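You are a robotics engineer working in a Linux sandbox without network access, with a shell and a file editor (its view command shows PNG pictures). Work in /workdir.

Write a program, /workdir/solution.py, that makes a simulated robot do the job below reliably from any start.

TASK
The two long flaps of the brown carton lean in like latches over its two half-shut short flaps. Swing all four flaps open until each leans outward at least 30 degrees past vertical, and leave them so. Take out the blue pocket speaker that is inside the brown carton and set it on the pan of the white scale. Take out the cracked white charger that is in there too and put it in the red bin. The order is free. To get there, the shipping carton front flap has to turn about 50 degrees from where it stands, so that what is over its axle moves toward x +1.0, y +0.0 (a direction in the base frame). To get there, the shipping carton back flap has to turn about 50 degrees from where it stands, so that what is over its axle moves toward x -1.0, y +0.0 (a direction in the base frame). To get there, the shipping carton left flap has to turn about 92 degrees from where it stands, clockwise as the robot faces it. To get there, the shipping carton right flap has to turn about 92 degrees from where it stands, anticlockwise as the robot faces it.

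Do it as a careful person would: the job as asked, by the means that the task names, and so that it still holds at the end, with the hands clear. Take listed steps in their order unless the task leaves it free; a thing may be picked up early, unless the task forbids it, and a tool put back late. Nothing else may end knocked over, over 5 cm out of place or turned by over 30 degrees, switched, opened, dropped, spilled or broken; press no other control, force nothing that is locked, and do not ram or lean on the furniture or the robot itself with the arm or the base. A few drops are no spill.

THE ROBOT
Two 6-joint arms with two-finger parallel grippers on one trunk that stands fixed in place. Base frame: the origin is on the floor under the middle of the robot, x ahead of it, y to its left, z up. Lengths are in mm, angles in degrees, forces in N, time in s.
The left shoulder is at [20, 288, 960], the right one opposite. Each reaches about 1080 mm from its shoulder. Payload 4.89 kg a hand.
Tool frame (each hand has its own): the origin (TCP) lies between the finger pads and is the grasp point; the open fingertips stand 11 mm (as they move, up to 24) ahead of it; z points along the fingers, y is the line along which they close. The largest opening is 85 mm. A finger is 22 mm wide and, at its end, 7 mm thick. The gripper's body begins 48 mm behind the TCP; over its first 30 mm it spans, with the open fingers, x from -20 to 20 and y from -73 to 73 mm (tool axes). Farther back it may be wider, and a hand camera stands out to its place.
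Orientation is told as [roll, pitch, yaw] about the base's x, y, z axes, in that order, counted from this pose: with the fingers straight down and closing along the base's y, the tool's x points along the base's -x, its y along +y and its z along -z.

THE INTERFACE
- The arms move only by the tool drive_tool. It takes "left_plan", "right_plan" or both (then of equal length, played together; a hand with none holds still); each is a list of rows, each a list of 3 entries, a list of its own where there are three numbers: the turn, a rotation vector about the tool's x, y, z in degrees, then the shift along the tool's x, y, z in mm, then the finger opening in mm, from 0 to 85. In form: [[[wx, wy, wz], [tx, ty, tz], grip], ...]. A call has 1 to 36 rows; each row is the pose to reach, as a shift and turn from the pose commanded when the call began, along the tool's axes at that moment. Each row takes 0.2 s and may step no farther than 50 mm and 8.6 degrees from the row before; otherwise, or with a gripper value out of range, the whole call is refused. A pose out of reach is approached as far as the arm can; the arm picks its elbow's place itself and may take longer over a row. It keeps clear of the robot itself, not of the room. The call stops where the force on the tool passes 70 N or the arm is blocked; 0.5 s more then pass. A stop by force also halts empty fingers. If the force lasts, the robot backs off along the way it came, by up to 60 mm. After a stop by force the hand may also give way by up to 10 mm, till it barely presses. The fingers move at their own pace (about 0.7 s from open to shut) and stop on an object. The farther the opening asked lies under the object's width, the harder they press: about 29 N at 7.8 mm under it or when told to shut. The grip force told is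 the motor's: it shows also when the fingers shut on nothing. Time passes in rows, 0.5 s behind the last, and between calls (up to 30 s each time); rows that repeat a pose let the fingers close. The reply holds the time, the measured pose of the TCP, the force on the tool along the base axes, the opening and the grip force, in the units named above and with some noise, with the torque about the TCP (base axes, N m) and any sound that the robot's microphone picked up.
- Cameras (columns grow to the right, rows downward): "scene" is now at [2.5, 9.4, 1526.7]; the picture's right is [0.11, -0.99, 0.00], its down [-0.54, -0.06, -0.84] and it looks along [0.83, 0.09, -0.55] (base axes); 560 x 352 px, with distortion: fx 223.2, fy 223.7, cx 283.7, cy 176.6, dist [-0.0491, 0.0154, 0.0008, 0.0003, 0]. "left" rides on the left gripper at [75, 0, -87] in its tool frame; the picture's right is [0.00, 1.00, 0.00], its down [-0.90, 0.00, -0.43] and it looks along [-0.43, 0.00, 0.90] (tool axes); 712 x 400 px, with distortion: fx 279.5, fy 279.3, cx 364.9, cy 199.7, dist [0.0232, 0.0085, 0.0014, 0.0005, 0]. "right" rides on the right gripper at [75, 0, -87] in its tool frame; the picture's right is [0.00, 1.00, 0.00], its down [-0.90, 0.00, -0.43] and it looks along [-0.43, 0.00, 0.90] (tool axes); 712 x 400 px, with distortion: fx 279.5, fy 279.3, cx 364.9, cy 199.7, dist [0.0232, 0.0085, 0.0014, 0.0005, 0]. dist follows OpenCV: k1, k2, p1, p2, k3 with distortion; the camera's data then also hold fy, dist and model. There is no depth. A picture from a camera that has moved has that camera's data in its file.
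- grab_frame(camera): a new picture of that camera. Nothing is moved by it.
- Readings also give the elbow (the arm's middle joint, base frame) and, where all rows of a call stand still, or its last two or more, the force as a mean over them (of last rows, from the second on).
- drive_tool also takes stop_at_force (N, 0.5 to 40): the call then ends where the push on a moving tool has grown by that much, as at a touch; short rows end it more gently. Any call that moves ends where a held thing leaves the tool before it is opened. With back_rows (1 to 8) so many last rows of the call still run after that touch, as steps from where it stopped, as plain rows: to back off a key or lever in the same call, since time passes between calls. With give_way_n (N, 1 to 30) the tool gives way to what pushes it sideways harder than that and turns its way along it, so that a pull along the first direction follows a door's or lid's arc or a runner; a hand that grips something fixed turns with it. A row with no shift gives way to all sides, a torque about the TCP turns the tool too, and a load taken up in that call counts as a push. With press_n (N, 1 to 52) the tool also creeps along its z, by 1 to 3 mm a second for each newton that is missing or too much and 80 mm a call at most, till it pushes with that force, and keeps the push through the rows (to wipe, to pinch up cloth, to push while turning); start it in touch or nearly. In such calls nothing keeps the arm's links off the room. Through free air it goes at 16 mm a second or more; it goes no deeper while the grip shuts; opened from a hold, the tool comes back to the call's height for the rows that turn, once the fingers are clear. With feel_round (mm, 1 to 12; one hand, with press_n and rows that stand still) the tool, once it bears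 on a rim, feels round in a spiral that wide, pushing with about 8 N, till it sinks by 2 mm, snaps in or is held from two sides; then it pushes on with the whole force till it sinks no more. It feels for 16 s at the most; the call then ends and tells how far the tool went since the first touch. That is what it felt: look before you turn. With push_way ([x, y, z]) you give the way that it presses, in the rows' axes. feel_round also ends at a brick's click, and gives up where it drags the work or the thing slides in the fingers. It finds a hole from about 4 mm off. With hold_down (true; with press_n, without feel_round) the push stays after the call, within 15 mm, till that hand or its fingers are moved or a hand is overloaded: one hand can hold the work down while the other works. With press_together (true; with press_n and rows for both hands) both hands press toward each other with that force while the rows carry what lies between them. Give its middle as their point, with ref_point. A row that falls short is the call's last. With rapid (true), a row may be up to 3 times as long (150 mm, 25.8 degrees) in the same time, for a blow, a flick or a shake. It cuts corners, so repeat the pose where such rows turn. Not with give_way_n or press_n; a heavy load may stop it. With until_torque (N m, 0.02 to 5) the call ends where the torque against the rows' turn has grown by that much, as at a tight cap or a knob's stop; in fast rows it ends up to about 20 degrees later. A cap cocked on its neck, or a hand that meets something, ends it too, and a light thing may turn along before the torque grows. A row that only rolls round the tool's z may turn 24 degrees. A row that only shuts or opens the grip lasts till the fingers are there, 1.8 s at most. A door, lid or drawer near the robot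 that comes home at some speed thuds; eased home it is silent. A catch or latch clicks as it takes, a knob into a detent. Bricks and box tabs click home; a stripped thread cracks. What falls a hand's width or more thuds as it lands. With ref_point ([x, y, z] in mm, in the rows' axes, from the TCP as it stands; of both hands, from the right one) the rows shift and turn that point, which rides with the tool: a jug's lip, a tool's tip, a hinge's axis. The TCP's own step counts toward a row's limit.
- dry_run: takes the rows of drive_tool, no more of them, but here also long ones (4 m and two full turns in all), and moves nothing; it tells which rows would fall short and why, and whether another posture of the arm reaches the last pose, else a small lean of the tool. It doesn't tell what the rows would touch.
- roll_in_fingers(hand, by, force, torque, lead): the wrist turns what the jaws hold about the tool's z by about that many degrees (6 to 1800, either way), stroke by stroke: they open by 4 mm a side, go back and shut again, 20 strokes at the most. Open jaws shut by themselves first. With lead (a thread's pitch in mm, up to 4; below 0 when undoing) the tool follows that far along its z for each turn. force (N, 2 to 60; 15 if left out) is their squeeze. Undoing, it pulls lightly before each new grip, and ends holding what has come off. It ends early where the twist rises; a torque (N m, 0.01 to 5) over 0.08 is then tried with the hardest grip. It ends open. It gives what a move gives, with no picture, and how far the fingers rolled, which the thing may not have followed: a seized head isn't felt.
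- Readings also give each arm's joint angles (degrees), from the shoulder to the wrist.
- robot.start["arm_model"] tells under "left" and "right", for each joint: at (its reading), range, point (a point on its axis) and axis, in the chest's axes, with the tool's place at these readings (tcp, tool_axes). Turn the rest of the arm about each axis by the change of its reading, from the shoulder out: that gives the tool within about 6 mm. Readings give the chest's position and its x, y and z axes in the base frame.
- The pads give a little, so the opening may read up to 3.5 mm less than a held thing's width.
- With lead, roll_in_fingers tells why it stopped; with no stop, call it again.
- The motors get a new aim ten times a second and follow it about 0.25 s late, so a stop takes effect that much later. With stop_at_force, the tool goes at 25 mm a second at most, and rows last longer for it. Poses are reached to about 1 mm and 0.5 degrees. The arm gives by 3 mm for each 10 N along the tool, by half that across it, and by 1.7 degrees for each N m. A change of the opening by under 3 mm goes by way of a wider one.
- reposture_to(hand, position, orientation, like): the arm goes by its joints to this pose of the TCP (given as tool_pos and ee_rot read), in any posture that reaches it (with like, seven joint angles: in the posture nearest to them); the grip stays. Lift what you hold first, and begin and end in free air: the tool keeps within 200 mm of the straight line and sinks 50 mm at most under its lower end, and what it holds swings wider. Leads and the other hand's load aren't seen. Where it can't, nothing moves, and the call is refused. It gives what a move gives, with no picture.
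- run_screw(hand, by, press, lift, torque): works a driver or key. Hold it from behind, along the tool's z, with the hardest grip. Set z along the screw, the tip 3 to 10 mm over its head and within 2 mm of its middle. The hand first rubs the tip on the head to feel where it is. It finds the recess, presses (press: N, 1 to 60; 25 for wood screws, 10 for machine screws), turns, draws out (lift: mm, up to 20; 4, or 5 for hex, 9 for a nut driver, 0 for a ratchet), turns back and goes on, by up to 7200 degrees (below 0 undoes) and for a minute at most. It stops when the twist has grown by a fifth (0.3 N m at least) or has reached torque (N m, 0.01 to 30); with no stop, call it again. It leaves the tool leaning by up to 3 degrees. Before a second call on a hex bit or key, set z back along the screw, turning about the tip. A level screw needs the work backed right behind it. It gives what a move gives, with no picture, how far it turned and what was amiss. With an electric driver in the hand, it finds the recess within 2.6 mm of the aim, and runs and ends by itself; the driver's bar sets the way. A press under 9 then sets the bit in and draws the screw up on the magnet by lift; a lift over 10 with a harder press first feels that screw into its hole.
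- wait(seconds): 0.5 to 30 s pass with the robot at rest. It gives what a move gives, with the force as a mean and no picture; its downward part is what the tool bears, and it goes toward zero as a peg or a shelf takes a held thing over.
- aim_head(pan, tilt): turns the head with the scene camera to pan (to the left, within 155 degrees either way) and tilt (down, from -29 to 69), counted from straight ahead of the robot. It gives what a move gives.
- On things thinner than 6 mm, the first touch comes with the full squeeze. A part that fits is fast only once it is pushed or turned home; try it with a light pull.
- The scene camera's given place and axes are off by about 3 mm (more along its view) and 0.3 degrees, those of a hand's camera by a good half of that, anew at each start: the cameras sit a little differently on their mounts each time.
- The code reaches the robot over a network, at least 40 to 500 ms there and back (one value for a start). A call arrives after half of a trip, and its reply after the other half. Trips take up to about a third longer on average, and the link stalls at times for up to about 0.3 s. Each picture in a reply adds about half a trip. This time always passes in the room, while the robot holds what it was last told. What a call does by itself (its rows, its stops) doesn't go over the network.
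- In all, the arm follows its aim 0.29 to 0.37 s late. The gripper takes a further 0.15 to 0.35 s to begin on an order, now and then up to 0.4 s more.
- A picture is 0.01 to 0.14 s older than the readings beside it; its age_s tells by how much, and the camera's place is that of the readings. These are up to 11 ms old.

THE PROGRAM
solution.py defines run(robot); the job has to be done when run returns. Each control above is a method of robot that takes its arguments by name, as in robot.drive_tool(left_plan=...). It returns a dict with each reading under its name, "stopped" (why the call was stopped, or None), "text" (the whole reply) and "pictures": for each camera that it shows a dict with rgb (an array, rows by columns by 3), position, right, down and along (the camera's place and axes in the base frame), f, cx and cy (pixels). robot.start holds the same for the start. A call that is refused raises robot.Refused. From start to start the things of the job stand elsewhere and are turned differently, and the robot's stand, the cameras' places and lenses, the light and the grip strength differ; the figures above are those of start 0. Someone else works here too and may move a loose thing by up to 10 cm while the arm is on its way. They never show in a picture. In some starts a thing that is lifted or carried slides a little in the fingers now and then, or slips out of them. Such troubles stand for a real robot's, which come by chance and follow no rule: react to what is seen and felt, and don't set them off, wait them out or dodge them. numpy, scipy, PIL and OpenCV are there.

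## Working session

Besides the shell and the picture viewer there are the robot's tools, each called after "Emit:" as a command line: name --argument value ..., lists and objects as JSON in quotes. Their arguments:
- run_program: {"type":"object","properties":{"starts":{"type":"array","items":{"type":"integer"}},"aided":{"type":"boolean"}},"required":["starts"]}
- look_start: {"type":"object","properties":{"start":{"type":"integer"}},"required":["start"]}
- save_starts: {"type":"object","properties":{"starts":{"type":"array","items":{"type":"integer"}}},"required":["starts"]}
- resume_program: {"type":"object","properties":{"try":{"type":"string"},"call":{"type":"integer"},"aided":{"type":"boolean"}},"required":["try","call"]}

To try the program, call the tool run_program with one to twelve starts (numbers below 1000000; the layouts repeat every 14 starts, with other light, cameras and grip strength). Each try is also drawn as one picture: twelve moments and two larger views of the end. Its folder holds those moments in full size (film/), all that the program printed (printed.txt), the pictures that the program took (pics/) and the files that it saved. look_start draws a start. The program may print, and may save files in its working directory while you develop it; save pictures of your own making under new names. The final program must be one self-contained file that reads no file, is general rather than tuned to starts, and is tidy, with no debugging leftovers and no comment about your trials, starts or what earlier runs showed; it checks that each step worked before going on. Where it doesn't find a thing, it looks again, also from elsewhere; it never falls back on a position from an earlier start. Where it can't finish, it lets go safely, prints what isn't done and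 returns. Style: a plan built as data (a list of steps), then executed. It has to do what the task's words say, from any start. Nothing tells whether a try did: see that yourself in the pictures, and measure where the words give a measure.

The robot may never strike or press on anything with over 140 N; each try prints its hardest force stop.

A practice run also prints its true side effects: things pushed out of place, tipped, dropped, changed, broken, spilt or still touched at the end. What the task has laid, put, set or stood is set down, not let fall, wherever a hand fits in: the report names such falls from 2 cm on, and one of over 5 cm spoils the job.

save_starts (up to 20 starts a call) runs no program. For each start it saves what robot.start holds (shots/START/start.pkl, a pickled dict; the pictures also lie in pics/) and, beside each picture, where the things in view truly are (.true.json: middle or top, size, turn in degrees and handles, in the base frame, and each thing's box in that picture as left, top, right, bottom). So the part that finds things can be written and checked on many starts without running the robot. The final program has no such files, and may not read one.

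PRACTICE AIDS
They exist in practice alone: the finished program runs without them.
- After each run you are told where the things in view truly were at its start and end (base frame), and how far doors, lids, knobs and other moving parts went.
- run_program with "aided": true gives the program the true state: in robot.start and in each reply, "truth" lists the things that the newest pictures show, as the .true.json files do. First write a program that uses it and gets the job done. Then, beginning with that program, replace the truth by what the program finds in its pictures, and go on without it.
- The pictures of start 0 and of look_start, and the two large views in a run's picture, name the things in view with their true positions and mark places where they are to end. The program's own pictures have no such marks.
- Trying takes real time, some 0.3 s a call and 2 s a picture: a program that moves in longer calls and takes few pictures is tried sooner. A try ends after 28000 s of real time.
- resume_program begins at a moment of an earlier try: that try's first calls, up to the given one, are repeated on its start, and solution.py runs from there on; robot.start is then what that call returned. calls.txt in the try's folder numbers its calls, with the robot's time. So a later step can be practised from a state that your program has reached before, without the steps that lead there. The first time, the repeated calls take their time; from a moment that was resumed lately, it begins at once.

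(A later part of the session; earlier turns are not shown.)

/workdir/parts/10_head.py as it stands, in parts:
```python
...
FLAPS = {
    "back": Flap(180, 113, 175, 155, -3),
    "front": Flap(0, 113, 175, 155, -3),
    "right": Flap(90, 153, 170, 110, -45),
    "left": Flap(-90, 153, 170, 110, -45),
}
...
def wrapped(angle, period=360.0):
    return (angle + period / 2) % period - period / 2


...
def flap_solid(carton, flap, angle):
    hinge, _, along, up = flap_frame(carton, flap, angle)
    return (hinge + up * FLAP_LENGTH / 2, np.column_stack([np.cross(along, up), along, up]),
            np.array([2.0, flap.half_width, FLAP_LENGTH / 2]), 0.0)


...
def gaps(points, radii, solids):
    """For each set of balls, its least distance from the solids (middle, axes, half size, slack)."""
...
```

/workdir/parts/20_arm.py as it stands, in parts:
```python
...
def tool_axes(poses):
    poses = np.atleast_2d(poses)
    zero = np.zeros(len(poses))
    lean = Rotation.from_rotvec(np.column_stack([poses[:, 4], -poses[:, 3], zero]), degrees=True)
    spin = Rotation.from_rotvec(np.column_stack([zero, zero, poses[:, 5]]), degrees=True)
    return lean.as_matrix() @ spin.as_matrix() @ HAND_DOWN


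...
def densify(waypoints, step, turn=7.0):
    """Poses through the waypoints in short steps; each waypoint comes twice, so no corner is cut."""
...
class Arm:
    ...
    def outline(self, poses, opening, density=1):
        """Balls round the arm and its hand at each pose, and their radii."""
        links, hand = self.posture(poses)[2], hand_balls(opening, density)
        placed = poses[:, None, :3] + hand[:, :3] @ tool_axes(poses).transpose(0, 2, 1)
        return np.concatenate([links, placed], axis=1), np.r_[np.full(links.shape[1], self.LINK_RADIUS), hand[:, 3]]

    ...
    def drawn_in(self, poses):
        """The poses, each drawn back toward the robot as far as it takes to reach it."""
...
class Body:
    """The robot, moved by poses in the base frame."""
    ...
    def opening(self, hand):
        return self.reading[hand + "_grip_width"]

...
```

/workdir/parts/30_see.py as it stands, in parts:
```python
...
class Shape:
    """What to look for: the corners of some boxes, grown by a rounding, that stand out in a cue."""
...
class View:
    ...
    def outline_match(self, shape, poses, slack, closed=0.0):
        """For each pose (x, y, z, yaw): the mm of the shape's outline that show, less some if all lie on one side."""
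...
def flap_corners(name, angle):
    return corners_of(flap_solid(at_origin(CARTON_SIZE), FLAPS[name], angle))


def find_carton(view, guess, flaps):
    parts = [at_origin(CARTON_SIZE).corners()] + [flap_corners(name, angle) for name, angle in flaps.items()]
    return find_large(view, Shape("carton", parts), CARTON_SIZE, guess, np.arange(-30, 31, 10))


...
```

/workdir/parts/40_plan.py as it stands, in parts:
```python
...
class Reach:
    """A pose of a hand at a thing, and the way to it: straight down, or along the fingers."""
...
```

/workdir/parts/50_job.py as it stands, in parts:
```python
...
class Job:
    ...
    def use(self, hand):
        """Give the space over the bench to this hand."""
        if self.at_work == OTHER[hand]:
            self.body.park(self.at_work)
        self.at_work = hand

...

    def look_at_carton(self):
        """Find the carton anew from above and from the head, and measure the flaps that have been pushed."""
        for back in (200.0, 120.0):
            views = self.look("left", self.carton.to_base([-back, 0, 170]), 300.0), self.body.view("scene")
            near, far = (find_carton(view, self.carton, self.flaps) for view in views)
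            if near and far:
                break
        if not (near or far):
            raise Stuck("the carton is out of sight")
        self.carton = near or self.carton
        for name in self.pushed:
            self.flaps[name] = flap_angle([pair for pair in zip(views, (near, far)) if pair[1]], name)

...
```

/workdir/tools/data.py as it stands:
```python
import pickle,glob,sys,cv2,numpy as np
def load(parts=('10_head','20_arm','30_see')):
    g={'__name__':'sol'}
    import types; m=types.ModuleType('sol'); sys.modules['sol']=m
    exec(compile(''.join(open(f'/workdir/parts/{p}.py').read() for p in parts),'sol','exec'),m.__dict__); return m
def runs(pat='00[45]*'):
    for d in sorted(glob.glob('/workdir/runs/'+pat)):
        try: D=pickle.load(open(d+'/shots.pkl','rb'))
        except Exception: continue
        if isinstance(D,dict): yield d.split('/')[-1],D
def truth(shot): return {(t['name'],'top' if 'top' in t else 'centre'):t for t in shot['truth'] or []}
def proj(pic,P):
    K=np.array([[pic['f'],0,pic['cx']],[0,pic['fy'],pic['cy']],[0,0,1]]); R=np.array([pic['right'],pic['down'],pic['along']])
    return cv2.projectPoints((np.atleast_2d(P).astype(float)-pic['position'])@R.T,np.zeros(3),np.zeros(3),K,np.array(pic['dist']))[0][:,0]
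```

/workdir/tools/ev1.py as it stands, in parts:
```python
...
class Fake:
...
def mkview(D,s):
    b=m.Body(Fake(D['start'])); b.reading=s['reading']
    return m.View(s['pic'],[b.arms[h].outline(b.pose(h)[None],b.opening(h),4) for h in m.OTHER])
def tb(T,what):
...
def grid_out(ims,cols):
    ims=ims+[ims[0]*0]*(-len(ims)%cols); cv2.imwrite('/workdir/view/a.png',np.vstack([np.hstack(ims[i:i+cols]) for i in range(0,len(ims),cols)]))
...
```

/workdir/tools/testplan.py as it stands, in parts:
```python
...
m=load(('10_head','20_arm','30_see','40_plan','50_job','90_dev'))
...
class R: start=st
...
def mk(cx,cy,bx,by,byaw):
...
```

```bash
cd /workdir && for s in 10 6 7; do echo START $s; grep -n -A14 '>> pick_up (charger H(left' runs/006_start$s/printed.txt | cut -c1-170 | grep -v '^[0-9]*-==\|shot'; grep 'flap_angle (back' runs/006_start$s/printed.txt | tr '\n' ' '; done; cat tools/testplan.py
```

```text
START 10
67:>> pick_up (charger H(left 15 0) R([779, 313, 899, -6, -15, 89]) True)
68-  39 131.3 move/travel/approach left [778.7, 313.8, 1185.7] [6.0, 15.1, 90.1] F [-0.2, -0.2, 0.2] g 66.5  
69-  40 132.5 move/travel/approach left [779.0, 313.8, 1185.0] [6.0, 15.1, 89.6] F [0.0, 0.2, 0.3] g 65.9  
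70-  41 135.1 move/approach/pick_up left [778.7, 314.0, 1008.0] [6.2, 14.7, 89.6] F [-0.3, -0.2, -0.2] g 65.9  
74-  43 141.0 feel/pick_up/bring left [779.2, 313.1, 901.1] [6.1, 15.2, 90.0] F [0.5, 0.2, 0.3] g 65.9  
78-  45 143.9 pick_up/bring/carry_out left [778.8, 313.6, 901.3] [5.9, 15.1, 90.1] F [0.7, -0.1, 1.0] g 47.0  
79-  46 147.3 move/pick_up/bring left [780.0, 312.3, 1183.0] [6.5, 15.0, 89.7] F [-0.8, 0.0, -0.1] g 47.0  
80->> set_down (bin charger H(left 15 0) True)
81-  47 156.5 move/travel/set_down left [717.8, -21.7, 1183.7] [7.4, 5.2, -87.5] F [-0.1, -0.3, -0.6] g 46.3  
== flap_angle (back) 57.00  == flap_angle (back) 57.00  == flap_angle (back) 21.00  == flap_angle (back) -3.00  == flap_angle (back) 5.00  == flap_angle (back) 21.00  == flap_angle (back) 21.00  START 6
115:>> pick_up (charger H(left 20 0) R([727, 269, 898, -12, -20, 89]) True)
116-  67 229.3 move/travel/approach left [727.2, 268.7, 1185.5] [12.5, 20.0, 91.3] F [0.5, -1.0, -0.3] g 66.3  
117-  68 230.7 move/travel/approach left [727.1, 268.2, 1185.6] [12.4, 19.6, 91.2] F [0.2, -0.8, 0.1] g 66.3  
118-  69 233.3 move/approach/pick_up left [727.2, 267.9, 1008.1] [12.7, 19.7, 91.2] F [-0.5, -0.1, 0.2] g 66.3  
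122-  71 239.4 feel/pick_up/bring left [729.1, 270.4, 900.1] [12.2, 20.1, 91.1] F [0.0, -0.2, 0.0] g 66.3  
126-  73 242.3 pick_up/bring/carry_out left [728.6, 270.1, 900.6] [12.3, 20.0, 91.0] F [0.5, 1.4, 1.1] g 48.9  
127-  74 245.8 move/pick_up/bring left [728.5, 269.8, 1180.9] [12.6, 20.0, 91.1] F [-0.4, 0.4, -0.2] g 48.2  
128->> set_down (bin charger H(left 20 0) True)
129-  75 254.9 move/travel/set_down left [701.9, -46.8, 1185.8] [8.5, 4.6, -79.7] F [0.1, 0.1, -0.5] g 48.2  
== flap_angle (back) 19.00  == flap_angle (back) -5.00  == flap_angle (back) 19.00  == flap_angle (back) 19.00  == flap_angle (back) 19.00  == flap_angle (back) -5.00  == flap_angle (back) 17.00  == flap_angle (back) 15.00  == flap_angle (back) 17.00  START 7
91:>> pick_up (charger H(left 10 0) R([801, 403, 899, -6, -10, 89]) True)
92-  53 179.6 move/travel/approach left [800.3, 401.8, 1184.8] [5.7, 9.9, 89.7] F [0.5, -0.9, 0.3] g 65.9  
93-  54 180.7 move/travel/approach left [800.0, 402.8, 1185.5] [6.2, 9.9, 89.2] F [-1.4, 0.2, 1.0] g 65.9  
94-  55 183.4 move/approach/pick_up left [801.3, 401.7, 1009.0] [6.1, 10.1, 89.7] F [-0.1, -0.1, -1.0] g 65.9  
98-  57 189.8 feel/pick_up/bring left [800.2, 402.7, 899.0] [6.1, 10.1, 89.7] F [-0.1, 0.7, -0.2] g 65.9  
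103-  59 194.0 move/pick_up/bring left [800.2, 403.2, 1184.4] [6.0, 10.1, 89.6] F [0.1, 0.2, -0.1] g 65.9  
104-  60 202.5 move/travel/point_at left [799.6, 399.6, 1196.4] [0.0, 0.2, -90.2] F [0.8, 0.0, 0.2] g 85.0  
105-  61 203.7 move/travel/point_at left [798.7, 400.8, 1196.1] [0.0, 0.2, -90.2] F [-0.2, 0.6, -0.6] g 85.0  
--
125:>> pick_up (charger H(left 20 0) R([837, 387, 898, -2, -20, 85]) False)
126-  72 257.6 move/travel/approach left [827.4, 386.4, 1184.9] [0.3, 20.2, 85.1] F [-0.3, -0.4, -0.2] g 66.4  
127-  73 258.9 move/travel/approach left [827.1, 387.1, 1185.5] [-0.3, 20.1, 84.9] F [0.5, 0.5, -0.3] g 66.4  
128-  74 261.6 move/approach/pick_up left [837.8, 387.9, 1009.2] [0.0, 19.8, 84.9] F [-0.5, 1.2, -0.3] g 66.4  
132-  76 268.0 feel/pick_up/bring left [836.0, 386.4, 898.1] [-0.2, 20.2, 84.9] F [-0.5, 0.2, 0.3] g 66.4  
136-  78 270.6 pick_up/bring/carry_out left [836.1, 386.5, 898.1] [-0.1, 20.0, 84.9] F [-0.2, 0.2, 0.3] g 46.2  
137-  79 274.1 move/pick_up/bring left [829.5, 387.7, 1184.1] [0.0, 20.1, 84.9] F [0.2, -0.2, -0.7] g 46.2  
138->> set_down (bin charger H(left 20 0) False)
139-  80 282.2 move/travel/set_down left [771.5, -43.6, 1184.8] [13.6, -5.5, -97.9] F [-0.2, 0.3, -0.9] g 46.2  
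== flap_angle (back) 23.00  == flap_angle (back) 23.00  == flap_angle (back) 59.00  == flap_angle (back) 59.00  == flap_angle (back) 19.00  == flap_angle (back) 21.00  == flap_angle (back) 63.00  import sys; sys.path.insert(0,'/workdir/tools')
from data import *
import time,json
m=load(('10_head','20_arm','30_see','40_plan','50_job','90_dev'))
st=pickle.load(open('/workdir/shots/0/start.pkl','rb'))
class R: start=st
LAY=[(750,179,688,-434,84),(831,250,760,-380,20),(850,243,780,-400,-10),(850,359,792,-267,-52),(682,250,618,-349,104),(750,216,671,-388,164),(800,340,745,-267,-48)]
def mk(cx,cy,bx,by,byaw):
    j=m.Job(R); j.carton=m.Block(cx,cy,860,0,m.CARTON_SIZE); j.scale=m.Block(cx-6,cy-350,860,0,m.SCALE_SIZE); j.bin=m.Block(bx,by,860,byaw,m.BIN_SIZE)
    j.flaps={n:57 for n in m.FLAPS}
    j.things={'speaker':m.Block(cx,cy-60,866,90,m.THING_SIZE['speaker']),'charger':m.Block(cx,cy+60,866,90,m.THING_SIZE['charger'])}
    j.locate=lambda name:None
    j.has_arrived=lambda name,goal:False
    def pick(name,hold,grasp,relay):
        for least in (m.GOOD_ROOM,m.TIGHT_ROOM):
            P=j.planner(name,least); spots,costs=j.spots(P,j.goal,hold.hand,relay); sc,reach,k=P.best_spot(hold,spots,costs)
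            if reach: break
        print('   ',name,m._fmt((hold,grasp,relay)),'room %.0f'%P.room_on_the_way(hold.hand,grasp,m.open_width(P.size)),'->',m._fmt(reach),'room %.0f'%P.room_on_the_way(hold.hand,reach,m.open_width(P.size)))
        j.things[name]=m.Block(*spots[k],P.size); j.again=relay
    def drag(name,hand):
        for least in (m.GOOD_ROOM,m.TIGHT_ROOM):
            shift,reach=j.planner(name,least).best_drag(hand,j.floor_for(name))
            if reach: break
        print('    DRAG',name,m._fmt((shift,reach)),least); j.again=reach is not None
        if reach: t=j.things[name]; j.things[name]=m.replace(t,x=t.x+shift[0],y=t.y+shift[1])
    j.pick_up=pick; j.drag=drag
    return j
def go(j,name,goal):
    j.goal=goal
    for _ in range(5):
        t=time.time(); j.bring(name,goal)
        if time.time()-t>5: print('      slow %.1f'%(time.time()-t))
        if not j.again: break
if __name__=='__main__':
    for L in LAY:
        print('==',L); j=mk(*L); go(j,'charger','bin'); go(j,'speaker','scale')
```

```bash
cd /workdir && cat > tools/clr.py <<'E'
import sys; sys.path.insert(0,'/workdir/tools')
from testplan import *
np.set_printoptions(precision=0,suppress=True,linewidth=200)
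def report(j,hand,poses,opening):
    arm=j.body.arms[hand]; P,R=arm.outline(poses,opening,2)
    for n,a in j.flaps.items():
        s=[m.flap_solid(j.carton,m.FLAPS[n],a)]
        g=np.array([[m.gaps(P[i:i+1,k:k+1],R[k:k+1],s)[0] for k in range(P.shape[1])] for i in range(len(P))])
        i,k=np.unravel_index(g.argmin(),g.shape); print('   ',n,'gap %.0f'%g.min(),'pose',poses[i],'ball',k,P[i,k])
for (cx,cy),pose,top in (((779,250),[779,313,899,-6,-15,89],None),((750,216),[727,269,898,-12,-20,89],None),((800,340),[837,387,898,-2,-20,85],None),((832,250),[810,300,898,-13,-15,88],None),((800,340),[801,403,899,-6,-10,89],None)):
    j=mk(cx,cy,700,-400,0); pose=np.array(pose,float); print(cx,cy,pose)
    path=j.body.arms['left'].drawn_in(m.densify([pose,m.Reach(pose,False).top()],20.))
    report(j,'left',path,66)
E
python3 tools/clr.py
```

```text
779 250 [779. 313. 899.  -6. -15.  89.]
    back gap 49 pose [779. 313. 956.  -6. -15.  89.] ball 58 [ 723.  342. 1037.]
    front gap 33 pose [779. 313. 975.  -6. -15.  89.] ball 31 [ 852.  338. 1044.]
    right gap 7 pose [779. 313. 937.  -6. -15.  89.] ball 84 [ 805.  389. 1035.]
    left gap 148 pose [779. 313. 918.  -6. -15.  89.] ball 90 [ 798.  250. 1041.]
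750 216 [727. 269. 898. -12. -20.  89.]
    back gap 32 pose [727. 269. 994. -12. -20.  89.] ball 65 [ 677.  283. 1035.]
    front gap 48 pose [727. 269. 975. -12. -20.  89.] ball 49 [ 807.  286. 1037.]
    right gap 8 pose [727. 269. 936. -12. -20.  89.] ball 86 [ 736.  354. 1029.]
    left gap 149 pose [727. 269. 917. -12. -20.  89.] ball 90 [ 759.  216. 1043.]
800 340 [837. 387. 898.  -2. -20.  85.]
    back gap 65 pose [837. 387. 917.  -2. -20.  85.] ball 14 [ 601.  544. 1190.]
    front gap 2 pose [837. 387. 955.  -2. -20.  85.] ball 49 [ 903.  402. 1032.]
    right gap 13 pose [837. 387. 936.  -2. -20.  85.] ball 86 [ 831.  473. 1029.]
    left gap 143 pose [837. 387. 917.  -2. -20.  85.] ball 90 [ 842.  335. 1047.]
832 250 [810. 300. 898. -13. -15.  88.]
    back gap 34 pose [810. 300. 994. -13. -15.  88.] ball 65 [ 761.  312. 1037.]
    front gap 46 pose [810. 300. 975. -13. -15.  88.] ball 40 [ 891.  316. 1036.]
    right gap 19 pose [810. 300. 936. -13. -15.  88.] ball 86 [ 822.  377. 1036.]
    left gap 134 pose [810. 300. 917. -13. -15.  88.] ball 90 [ 841.  236. 1038.]
800 340 [801. 403. 899.  -6. -10.  89.]
    back gap 50 pose [801. 403. 956.  -6. -10.  89.] ball 58 [ 745.  425. 1040.]
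    front gap 32 pose [801. 403. 956.  -6. -10.  89.] ball 49 [ 873.  408. 1029.]
    right gap 16 pose [801. 403. 918.  -6. -10.  89.] ball 86 [ 800.  471. 1025.]
    left gap 137 pose [801. 403. 918.  -6. -10.  89.] ball 90 [ 820.  329. 1035.]
```

```bash
cd /workdir && head -c 600 runs/006_start9/calls.txt; for s in 10 6; do echo START $s; grep -n -A14 '>> set_down (bin charger H(left' runs/006_start$s/printed.txt | cut -c1-170 | grep -v '^[0-9]*-==\|shot';  done; cat >> tools/clr.py <<'E'
print('----')
for (cx,cy),pose in (((832,250),[797,-114,912,13,7.5,-150]),((826,238),[789,-98,921,14,14,-135])):
    j=mk(cx,cy,700,-400,0); pose=np.array(pose,float); print(cx,cy,pose)
    path=j.body.arms['left'].drawn_in(m.densify([pose,m.Reach(pose,False).top()],20.))
    report(j,'left',path,66)
a=j.body.arms['left']; print(a.tool,a.wrist_length,a.wrist_width,a.offset,a.upper,a.fore,a.base)
E
python3 tools/clr.py | sed -n '/----/,$p'
```

```text
1 2.5 s drive_tool
2 6.5 s drive_tool
3 7.9 s aim_head
4 8.3 s grab_frame
5 12.9 s aim_head
6 17.1 s drive_tool
7 17.4 s grab_frame
8 22.3 s drive_tool
9 25.9 s drive_tool
10 26.2 s grab_frame
11 26.7 s grab_frame
12 31.9 s drive_tool
13 35.8 s drive_tool
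14 42.7 s drive_tool
15 44.3 s drive_tool
16 47.9 s drive_tool
17 51.7 s drive_tool
18 58.6 s drive_tool
19 60.2 s drive_tool
20 64.8 s drive_tool
21 65.1 s grab_frame
22 65.6 s grab_frame
23 71.4 s drive_tool
24 75.2 s drive_tool
25 82.2 s drive_tool
26 83.8 s drive_tool
27 87.0 s drive_tool
28 87.4 s grab_frame
29 87.9 s grab_frame
30 93.7 START 10
80:>> set_down (bin charger H(left 15 0) True)
81-  47 156.5 move/travel/set_down left [717.8, -21.7, 1183.7] [7.4, 5.2, -87.5] F [-0.1, -0.3, -0.6] g 46.3  
82-  48 160.5 move/travel/set_down left [719.5, -112.3, 1081.2] [-0.1, 14.8, -134.5] F [-0.2, -0.2, -0.1] g 46.3  
88-  51 168.5 feel/lower/set_down left [745.6, -112.3, 935.6] [0.2, 15.1, -134.9] F [0.0, 0.1, -0.8] g 46.3  
89-  52 172.3 feel/lower/set_down left [744.3, -115.2, 918.5] [1.4, 15.4, -134.6] F [-0.4, 1.0, -1.1] g 46.3 stopped in row 16 (left hand): the force on the tool changed 
90-  53 174.0 feel/lower/set_down left [744.8, -113.8, 916.5] [0.6, 15.1, -134.6] F [-1.0, -0.2, -0.9] g 46.3 stopped in row 5 (left hand): the force on the tool changed 
92-  54 175.9 let_go/set_down/bring left [744.7, -114.3, 916.6] [0.8, 15.1, -134.6] F [0.4, -0.1, 0.1] g 65.7  
93-  55 179.1 move/rise/set_down left [639.2, -114.1, 1183.5] [0.6, 15.1, -134.6] F [-0.6, -0.1, 0.5] g 65.7  
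94-  56 185.9 move/travel/park left [432.0, 420.5, 1299.6] [0.0, 0.1, -0.2] F [0.7, 0.1, 0.3] g 65.7  
START 6
128:>> set_down (bin charger H(left 20 0) True)
129-  75 254.9 move/travel/set_down left [701.9, -46.8, 1185.8] [8.5, 4.6, -79.7] F [0.1, 0.1, -0.5] g 48.2  
130-  76 259.3 move/travel/set_down left [687.3, -147.6, 1081.6] [-0.1, 20.0, -135.3] F [-0.4, 0.7, -1.2] g 48.2  
136-  79 267.2 feel/lower/set_down left [712.2, -147.3, 933.7] [-0.1, 20.0, -135.2] F [0.8, 0.5, -1.5] g 48.2  
137-  80 272.1 feel/lower/set_down left [711.8, -155.2, 933.9] [2.0, 20.2, -134.4] F [0.3, 1.0, -0.7] g 48.2 stopped in row 16 (left hand): the arm was blocked (forearm o
138-  81 275.1 feel/lower/set_down left [709.2, -150.6, 919.6] [0.9, 20.1, -135.0] F [-0.8, -0.2, -1.0] g 48.2  
140-  82 277.0 let_go/set_down/bring left [709.9, -149.1, 913.2] [0.2, 19.8, -135.0] F [0.0, -0.3, -0.1] g 65.9  
141-  83 280.2 move/rise/set_down left [593.0, -150.2, 1182.8] [0.0, 19.8, -135.0] F [-0.8, 0.0, 0.3] g 65.9  
142-  84 287.2 move/travel/park left [432.0, 422.3, 1299.7] [0.1, -0.2, -0.1] F [-0.2, 0.2, -0.8] g 65.9  
----
832 250 [ 797. -114.  912.   13.    8. -150.]
    back gap 13 pose [ 797. -114.  932.   13.    8. -150.] ball 14 [ 617.   81. 1148.]
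    front gap 192 pose [ 797. -114.  932.   13.    8. -150.] ball 90 [ 847.  -75. 1056.]
    right gap 307 pose [ 797. -114.  932.   13.    8. -150.] ball 17 [ 537.  131. 1145.]
    left gap 20 pose [ 797. -114.  932.   13.    8. -150.] ball 9 [ 719.    9. 1152.]
826 238 [ 789.  -98.  921.   14.   14. -135.]
    back gap 19 pose [ 789.  -98.  940.   14.   14. -135.] ball 14 [ 608.   73. 1155.]
    front gap 179 pose [ 789.  -98.  940.   14.   14. -135.] ball 89 [ 819.  -55. 1052.]
    right gap 306 pose [ 789.  -98.  940.   14.   14. -135.] ball 17 [ 529.  124. 1151.]
    left gap 27 pose [ 789.  -98.  940.   14.   14. -135.] ball 9 [ 710.   -1. 1160.]
242.10000000000002 100.00178000000001 127.07825000000001 134.02638 425.0425328486056 392.03292349879416 [ 60. 420. 960.]
```

View /workdir/runs/006_start9/film.png

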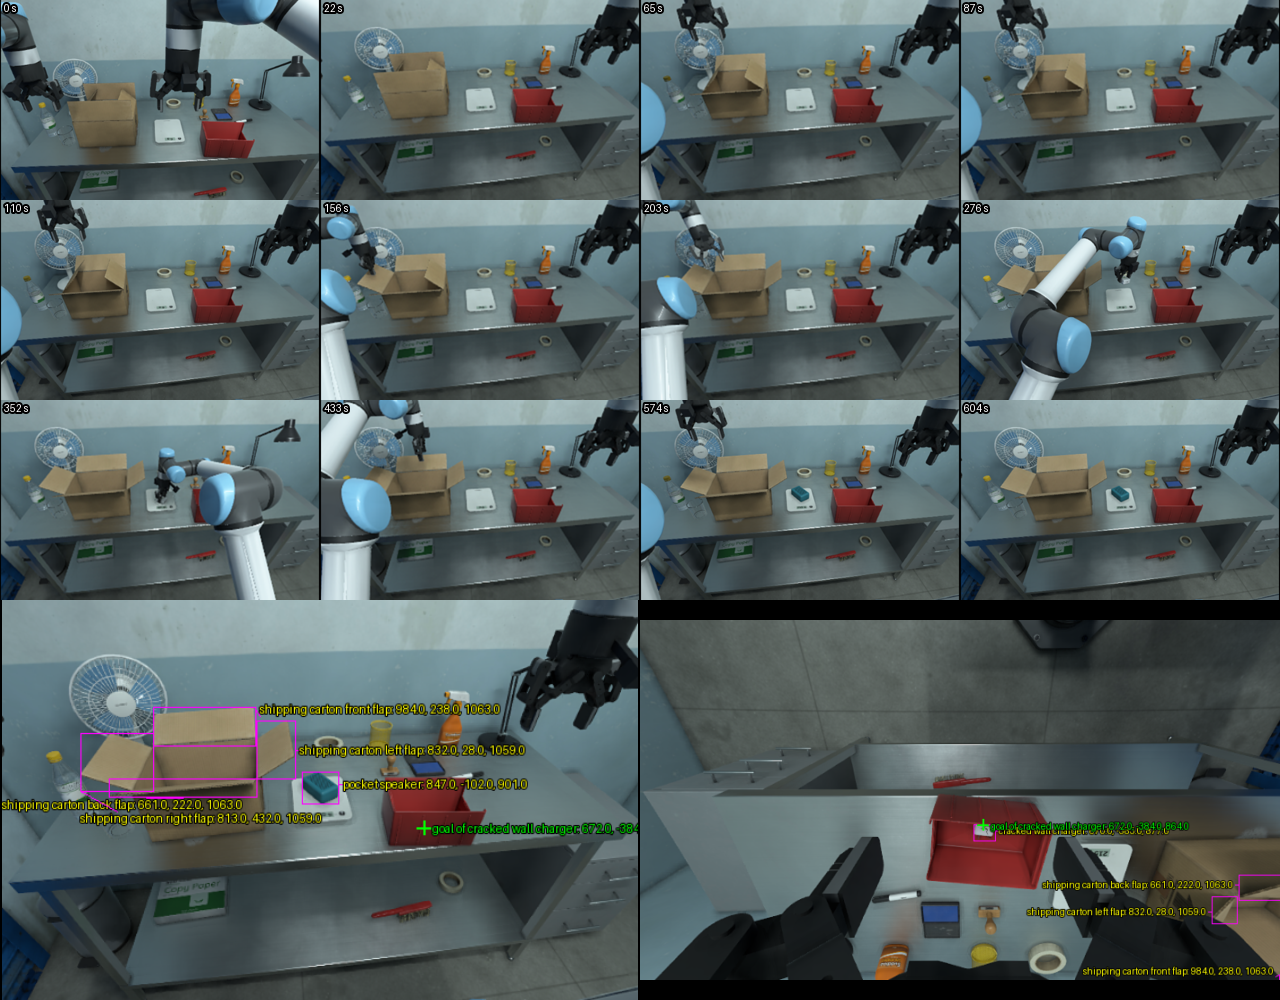

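```bash
cd /workdir && grep -h 'blocked' runs/00*/printed.txt | cut -c1-330; cat > tools/clr.py <<'E'
import sys; sys.path.insert(0,'/workdir/tools')
from testplan import *
np.set_printoptions(precision=0,suppress=True,linewidth=200)
def report(j,hand,poses,opening,names=m.FLAPS):
    arm=j.body.arms[hand]; P,R=arm.outline(poses,opening,2)
    for n in names:
        a=j.flaps[n]
        s=[m.flap_solid(j.carton,m.FLAPS[n],a)]
        g=np.array([[m.gaps(P[i:i+1,k:k+1],R[k:k+1],s)[0] for k in range(P.shape[1])] for i in range(len(P))])
        i,k=np.unravel_index(g.argmin(),g.shape); print('   ',n,'gap %.0f'%g.min(),'pose',poses[i],'ball',k,P[i,k])
def topose(pos,rpy,spin):
    axes=m.Rotation.from_euler('xyz',rpy,degrees=True).as_matrix()@m.HAND_DOWN; z=axes[:,2]
    lean=np.degrees(np.arctan2(np.hypot(*z[:2]),-z[2]))*z[:2]/max(np.hypot(*z[:2]),1e-9)
    spun=m.tool_axes(np.r_[0,0,0,lean,0])[0].T@axes
    return np.r_[pos,lean,spin+m.wrapped(-np.degrees(np.arctan2(spun[1,0],spun[0,0]))+180-spin,180)]
if __name__=='__main__':
  for (cx,cy),pos,rpy in (((779,250),[745.6,-112.3,935.6],[0.2,15.1,-134.9]),((779,250),[744.3,-115.2,918.5],[1.4,15.4,-134.6]),((750,216),[712.2,-147.3,933.7],[-0.1,20.0,-135.2]),((832,250),[796.6,-114.3,912.2],[0.1,14.8,-150.0]),((826,238),[789.0,-97.5,921.0],[0.5,20.0,-134.6]),
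     ((800,299),[799,-41,912],[0,0,-45]),((800,340),[836.0,386.4,898.1],[-0.2,20.2,84.9])):
    j=mk(cx,cy,700,-400,0); pose=topose(pos,rpy,rpy[2]); print(cx,cy,pose)
    report(j,'left',pose[None],66)
E
python3 tools/clr.py; grep -h 'feel/lower/set_down left\|let_go/set_down/bring left' runs/006_start{1,5,7}/printed.txt | cut -c1-140
```

```text
  80 272.1 feel/lower/set_down left [711.8, -155.2, 933.9] [2.0, 20.2, -134.4] F [0.3, 1.0, -0.7] g 48.2 stopped in row 16 (left hand): the arm was blocked (forearm on something outside); the commanded pose is now the measured one 
779 250 [ 746. -112.  936.   11.   11. -135.]
    back gap 36 pose [ 746. -112.  936.   11.   11. -135.] ball 14 [ 582.   75. 1171.]
    front gap 187 pose [ 746. -112.  936.   11.   11. -135.] ball 90 [ 783.  -61. 1060.]
    right gap 311 pose [ 746. -112.  936.   11.   11. -135.] ball 17 [ 504.  127. 1176.]
    left gap 31 pose [ 746. -112.  936.   11.   11. -135.] ball 9 [ 682.   -1. 1163.]
779 250 [ 744. -115.  918.   12.   10. -135.]
    back gap 24 pose [ 744. -115.  918.   12.   10. -135.] ball 14 [ 578.   74. 1158.]
    front gap 189 pose [ 744. -115.  918.   12.   10. -135.] ball 90 [ 780.  -63. 1043.]
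    right gap 310 pose [ 744. -115.  918.   12.   10. -135.] ball 17 [ 501.  127. 1169.]
    left gap 12 pose [ 744. -115.  918.   12.   10. -135.] ball 9 [ 677.   -2. 1144.]
750 216 [ 712. -147.  934.   14.   14. -135.]
    back gap 32 pose [ 712. -147.  934.   14.   14. -135.] ball 15 [ 530.   53. 1167.]
    front gap 201 pose [ 712. -147.  934.   14.   14. -135.] ball 89 [ 742. -105. 1046.]
    right gap 306 pose [ 712. -147.  934.   14.   14. -135.] ball 18 [ 456.  112. 1174.]
    left gap 24 pose [ 712. -147.  934.   14.   14. -135.] ball 10 [ 664.  -29. 1157.]
832 250 [ 797. -114.  912.   13.    7. -150.]
    back gap 1 pose [ 797. -114.  912.   13.    7. -150.] ball 14 [ 616.   81. 1136.]
    front gap 191 pose [ 797. -114.  912.   13.    7. -150.] ball 90 [ 847.  -75. 1036.]
    right gap 305 pose [ 797. -114.  912.   13.    7. -150.] ball 16 [ 563.  115. 1137.]
    left gap 1 pose [ 797. -114.  912.   13.    7. -150.] ball 9 [ 719.    9. 1133.]
826 238 [ 789.  -98.  921.   14.   14. -135.]
    back gap 8 pose [ 789.  -98.  921.   14.   14. -135.] ball 14 [ 607.   74. 1143.]
    front gap 178 pose [ 789.  -98.  921.   14.   14. -135.] ball 90 [ 818.  -54. 1050.]
    right gap 304 pose [ 789.  -98.  921.   14.   14. -135.] ball 16 [ 554.  108. 1144.]
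    left gap 8 pose [ 789.  -98.  921.   14.   14. -135.] ball 9 [ 708.   -0. 1140.]
800 299 [799. -41. 912.   0.   0. -45.]
    back gap 25 pose [799. -41. 912.   0.   0. -45.] ball 16 [ 585.  192. 1162.]
    front gap 149 pose [799. -41. 912.   0.   0. -45.] ball 10 [ 765.  133. 1154.]
    right gap 268 pose [799. -41. 912.   0.   0. -45.] ball 16 [ 585.  192. 1162.]
    left gap 21 pose [799. -41. 912.   0.   0. -45.] ball 7 [ 731.   53. 1154.]
800 340 [836. 386. 898.  -2. -20.  85.]
    back gap 53 pose [836. 386. 898.  -2. -20.  85.] ball 14 [ 600.  545. 1176.]
    front gap 33 pose [836. 386. 898.  -2. -20.  85.] ball 81 [ 840.  436. 1034.]
    right gap 4 pose [836. 386. 898.  -2. -20.  85.] ball 10 [ 712.  590. 1137.]
    left gap 142 pose [836. 386. 898.  -2. -20.  85.] ball 90 [ 840.  334. 1028.]
  56 181.8 feel/lower/set_down left [805.2, -34.1, 935.8] [0.3, -0.2, 44.3] F [-0.2, -0.6, -0.3] g 45.9  
  57 185.0 feel/lower/set_down left [805.7, -34.1, 911.5] [0.0, 0.2, 44.8] F [-1.0, 0.1, 0.4] g 45.9 stopped in row 12 (left hand): the forc
  58 186.8 let_go/set_down/bring left [805.7, -34.1, 911.5] [0.0, 0.2, 44.8] F [0.3, -0.6, 0.4] g 65.9  
  92 294.1 feel/lower/set_down left [815.4, -48.5, 942.4] [0.1, -5.1, 0.0] F [0.3, 0.4, -1.6] g 67.7  
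  93 297.1 feel/lower/set_down left [814.4, -49.9, 922.0] [0.0, -4.8, -0.1] F [1.2, -0.2, -2.5] g 67.7 stopped in row 11 (left hand): the fo
  94 298.8 feel/lower/set_down left [815.2, -49.0, 921.4] [0.0, -4.4, -0.5] F [0.6, 0.4, -2.9] g 67.7 stopped in row 4 (left hand): the forc
  95 300.6 let_go/set_down/bring left [815.2, -49.1, 921.4] [0.0, -4.4, -0.5] F [0.9, -0.1, -0.1] g 85.1  
  51 162.0 feel/lower/set_down left [709.8, -68.6, 937.4] [0.0, 10.0, -106.3] F [0.1, 1.1, 0.3] g 47.5  
  52 165.0 feel/lower/set_down left [713.9, -65.7, 912.7] [0.0, 10.0, -106.3] F [0.6, 0.2, 0.6] g 47.5 stopped in row 12 (left hand): the fo
  53 166.8 let_go/set_down/bring left [713.8, -65.7, 912.7] [0.0, 10.0, -106.3] F [0.2, 0.1, -0.6] g 66.3  
  87 273.4 feel/lower/set_down left [715.4, -64.1, 942.0] [0.0, 9.9, -76.1] F [-0.6, -0.4, -1.4] g 72.7  
  88 276.1 feel/lower/set_down left [714.4, -63.6, 922.6] [-0.1, 9.8, -76.1] F [-0.3, 0.8, -1.7] g 72.7 stopped in row 11 (left hand): the f
  89 277.6 feel/lower/set_down left [714.8, -63.8, 922.6] [-0.1, 10.1, -76.6] F [0.4, 0.4, -1.8] g 72.7 stopped in row 4 (left hand): the fo
  90 279.3 let_go/set_down/bring left [714.9, -63.8, 922.4] [-0.1, 10.1, -76.6] F [0.3, 0.2, 0.2] g 85.2  
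  84 297.1 feel/lower/set_down left [742.1, -245.7, 920.6] [-0.1, 20.1, 176.1] F [-0.4, -0.4, -0.8] g 46.2  
  85 300.8 feel/lower/set_down left [741.0, -247.0, 892.5] [-0.1, 20.1, 176.6] F [-1.2, 0.3, 0.0] g 46.2 stopped in row 14 (left hand): the 
  86 302.9 let_go/set_down/bring left [741.0, -247.0, 892.5] [-0.1, 20.1, 176.6] F [-0.1, 0.1, -0.3] g 66.2  
  107 381.2 feel/lower/set_down left [786.5, -41.5, 941.8] [-0.1, 4.9, -90.1] F [0.9, -0.7, -2.3] g 72.4  
  108 384.1 feel/lower/set_down left [787.5, -41.8, 923.0] [-0.1, 4.8, -90.1] F [0.0, -0.8, -1.8] g 72.4 stopped in row 10 (left hand): the 
  109 385.8 feel/lower/set_down left [786.6, -42.0, 922.9] [0.6, 4.9, -90.0] F [0.1, 0.2, -1.6] g 72.4 stopped in row 4 (left hand): the for
  110 387.7 let_go/set_down/bring left [786.7, -41.9, 922.9] [0.6, 4.9, -90.0] F [0.4, -0.3, -0.9] g 85.1  
```

```bash
cd /workdir && cat > tools/ov.py <<'E'
from ev1 import *
ims=[]
for pat,i in (('006_start6',20),('006_start9',20),('006_start10',14),('006_start9',36)):
    n,D=next(runs(pat)); s=D['shots'][i]; b=m.Body(Fake(D['start'])); b.reading=s['reading']
    P,R=b.arms['left'].outline(b.pose('left')[None],b.opening('left'),1); P=P[0]
    print(n,s['cam'],b.pose('left'),s['reading']['left_elbow'],s['reading']['left_joint angles'],P[22],[ (k[0][16:],t['now']) for k,t in truth(s).items() if 'flap' in k[0]])
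    k=4; pic=s['pic']; im=cv2.resize(pic['rgb'][...,::-1],None,fx=k,fy=k,interpolation=cv2.INTER_CUBIC)
    px=proj(pic,P); d=(P-pic['position'])@np.array(pic['along'])
    for p,dd,r in zip(px[:23],d,R): cv2.circle(im,tuple(((p+.5)*k).astype(int).tolist()),int(r*pic['f']/dd*k),(0,255,255),1)
    c=((px[8]+.5)*k).astype(int); x0=max(c[0]-480,0); y0=max(c[1]-150,0); ims.append(im[y0:y0+560,x0:x0+760])
grid_out(ims,2)
E
cd tools && python3 ov.py
```

```text
006_start6 scene [ 687.3 -147.6 1081.6   14.1   14.1 -135.3] [340.1, 188.8, 1178.8] [38.6, 59.0, 0.0, 12.3, 73.6, 109.9, -97.0] [ 355.9  183.4 1184.3] [('front flap', 57.6), ('back flap', 60.0), ('left flap', 58.2), ('right flap', 60.0)]
006_start9 scene [ 743.  -113.8 1079.    13.1    7.6 -149.9] [361.6, 216.6, 1182.1] [32.9, 58.3, 0.0, 14.3, 79.6, 103.4, -117.9] [ 375.8  215.7 1188.7] [('front flap', 58.5), ('back flap', 57.5), ('left flap', 57.9), ('right flap', 58.1)]
006_start10 scene [ 719.5 -112.3 1081.2   10.3   10.6 -134.5] [359.6, 210.7, 1181.5] [34.0, 59.3, 0.0, 10.9, 72.7, 104.6, -100.8] [ 374.5  207.9 1183.5] [('front flap', 58.2), ('back flap', 57.0), ('left flap', 57.5), ('right flap', 60.0)]
006_start9 scene [ 733.6  -98.2 1086.    14.2   14.2 -135.3] [354.0, 212.9, 1188.4] [34.0, 57.8, 0.0, 14.4, 76.1, 109.8, -101.9] [ 370.   210.3 1191.8] [('front flap', 59.8), ('back flap', 59.0), ('left flap', 60.0), ('right flap', 60.0)]
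```

View /workdir/view/a.png

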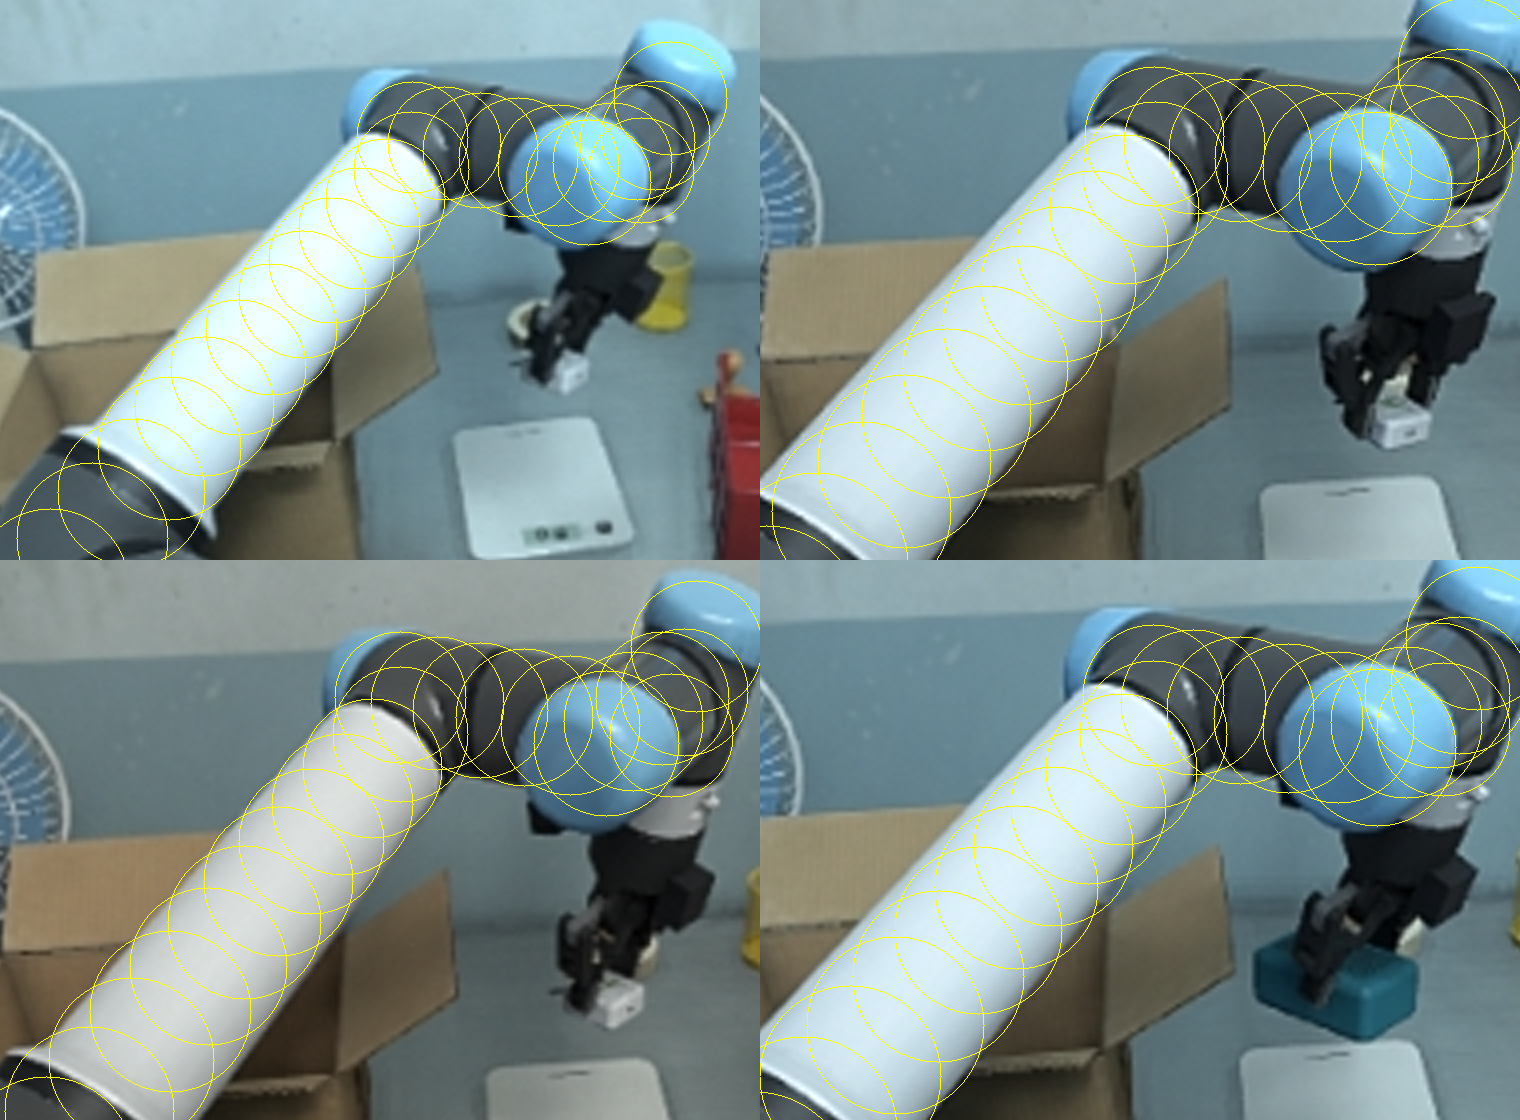

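```bash
cd /workdir/tools && cat > evflap.py <<'E'
from ev1 import *
import matplotlib; matplotlib.use('Agg'); import matplotlib.pyplot as plt
fig,ax=plt.subplots(2,4,figsize=(16,8))
for n,D in runs('006*'):
    S=D['shots']; idx=[i for i,s in enumerate(S) if 'look_at_carton' in s['by']]
    for i in idx:
        s=S[i]; T=truth(s); now={k[0].split()[2]:t['now'] for k,t in T.items() if 'flap' in k[0]}
        if len(now)<4 or min(now.values())<40: continue
        c=tb(T,'carton'); v=mkview(D,s); c=m.find_carton(v,c,{k:57 for k in m.FLAPS})
        if not c: print('none',n,i); continue
        for k,name in enumerate(m.FLAPS):
            A=np.arange(-50,70,2.); sc=[v.outline_match(m.Shape('carton',[m.flap_corners(name,a)]),np.array([[*c.foot,c.yaw]]),4.)[0] for a in A]
            a=ax[int(s['cam']=='scene'),k]; a.plot(A,sc,lw=.7); a.set_title(name+' '+s['cam'])
plt.tight_layout(); plt.savefig('/workdir/view/a.png',dpi=90)
E
python3 evflap.py
```

```text
Traceback (most recent call last):
  File "/workdir/tools/evflap.py", line 2, in <module>
    import matplotlib; matplotlib.use('Agg'); import matplotlib.pyplot as plt
    ^^^^^^^^^^^^^^^^^
ModuleNotFoundError: No module named 'matplotlib'
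```

View /workdir/view/a.png

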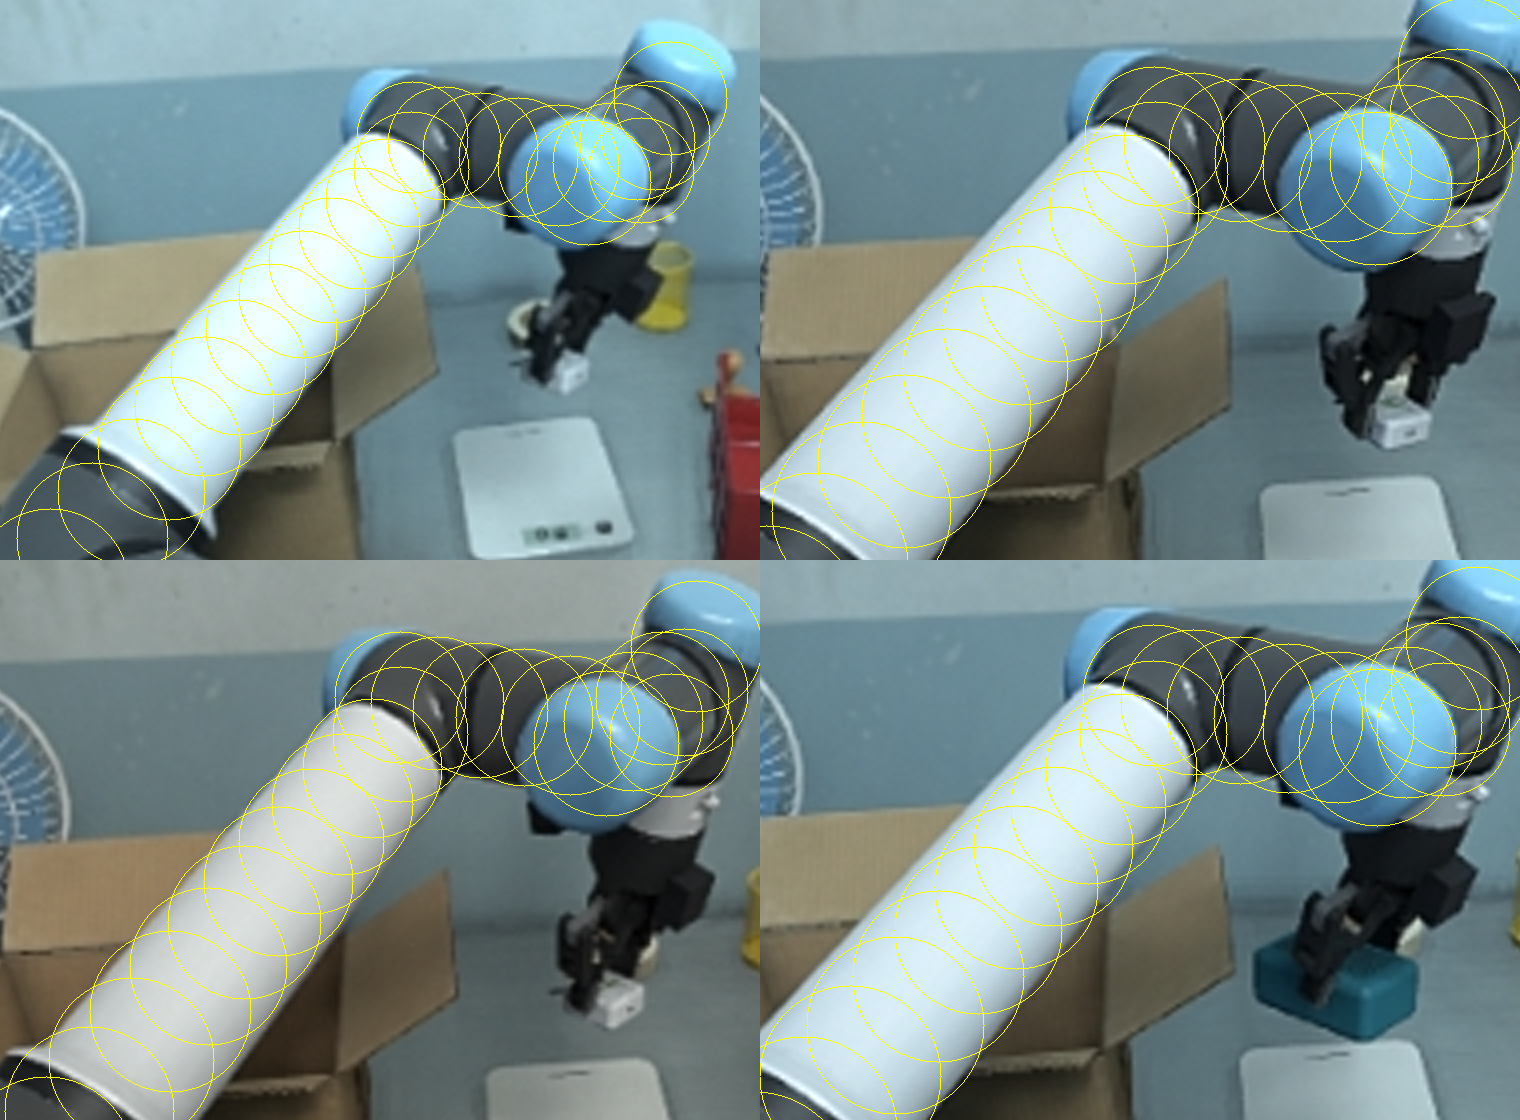

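```bash
cd /workdir/tools && cat > evflap.py <<'E'
from ev1 import *
ims=[np.full((260,300,3),255,np.uint8) for _ in range(8)]
for n,D in runs('006*'):
    S=D['shots']; idx=[i for i,s in enumerate(S) if 'look_at_carton' in s['by']]
    for i in idx:
        s=S[i]; T=truth(s); now={k[0].split()[2]:t['now'] for k,t in T.items() if 'flap' in k[0]}
        if len(now)<4 or min(now.values())<40: continue
        c=tb(T,'carton'); v=mkview(D,s); c=m.find_carton(v,c,{k:57 for k in m.FLAPS})
        if not c: print('none',n,i); continue
        for k,name in enumerate(m.FLAPS):
            A=np.arange(-50,70,2.); sc=np.array([v.outline_match(m.Shape('carton',[m.flap_corners(name,a)]),np.array([[*c.foot,c.yaw]]),4.)[0] for a in A])
            im=ims[4*int(s['cam']=='scene')+k]; cv2.polylines(im,[np.int32(np.c_[(A+50)*2.5,200-sc/2])],False,tuple(map(int,np.random.randint(0,200,3))),1)
            cv2.putText(im,name+' '+s['cam'],(5,15),0,.5,(0,0,0)); cv2.line(im,(0,200),(300,200),(0,0,0)); cv2.line(im,(267,0),(267,260),(0,0,255)); cv2.line(im,(125,190),(125,210),(0,0,0))
grid_out(ims,4)
E
python3 evflap.py
```

```text
none 006_start10 38
none 006_start10 40
none 006_start10 42
```

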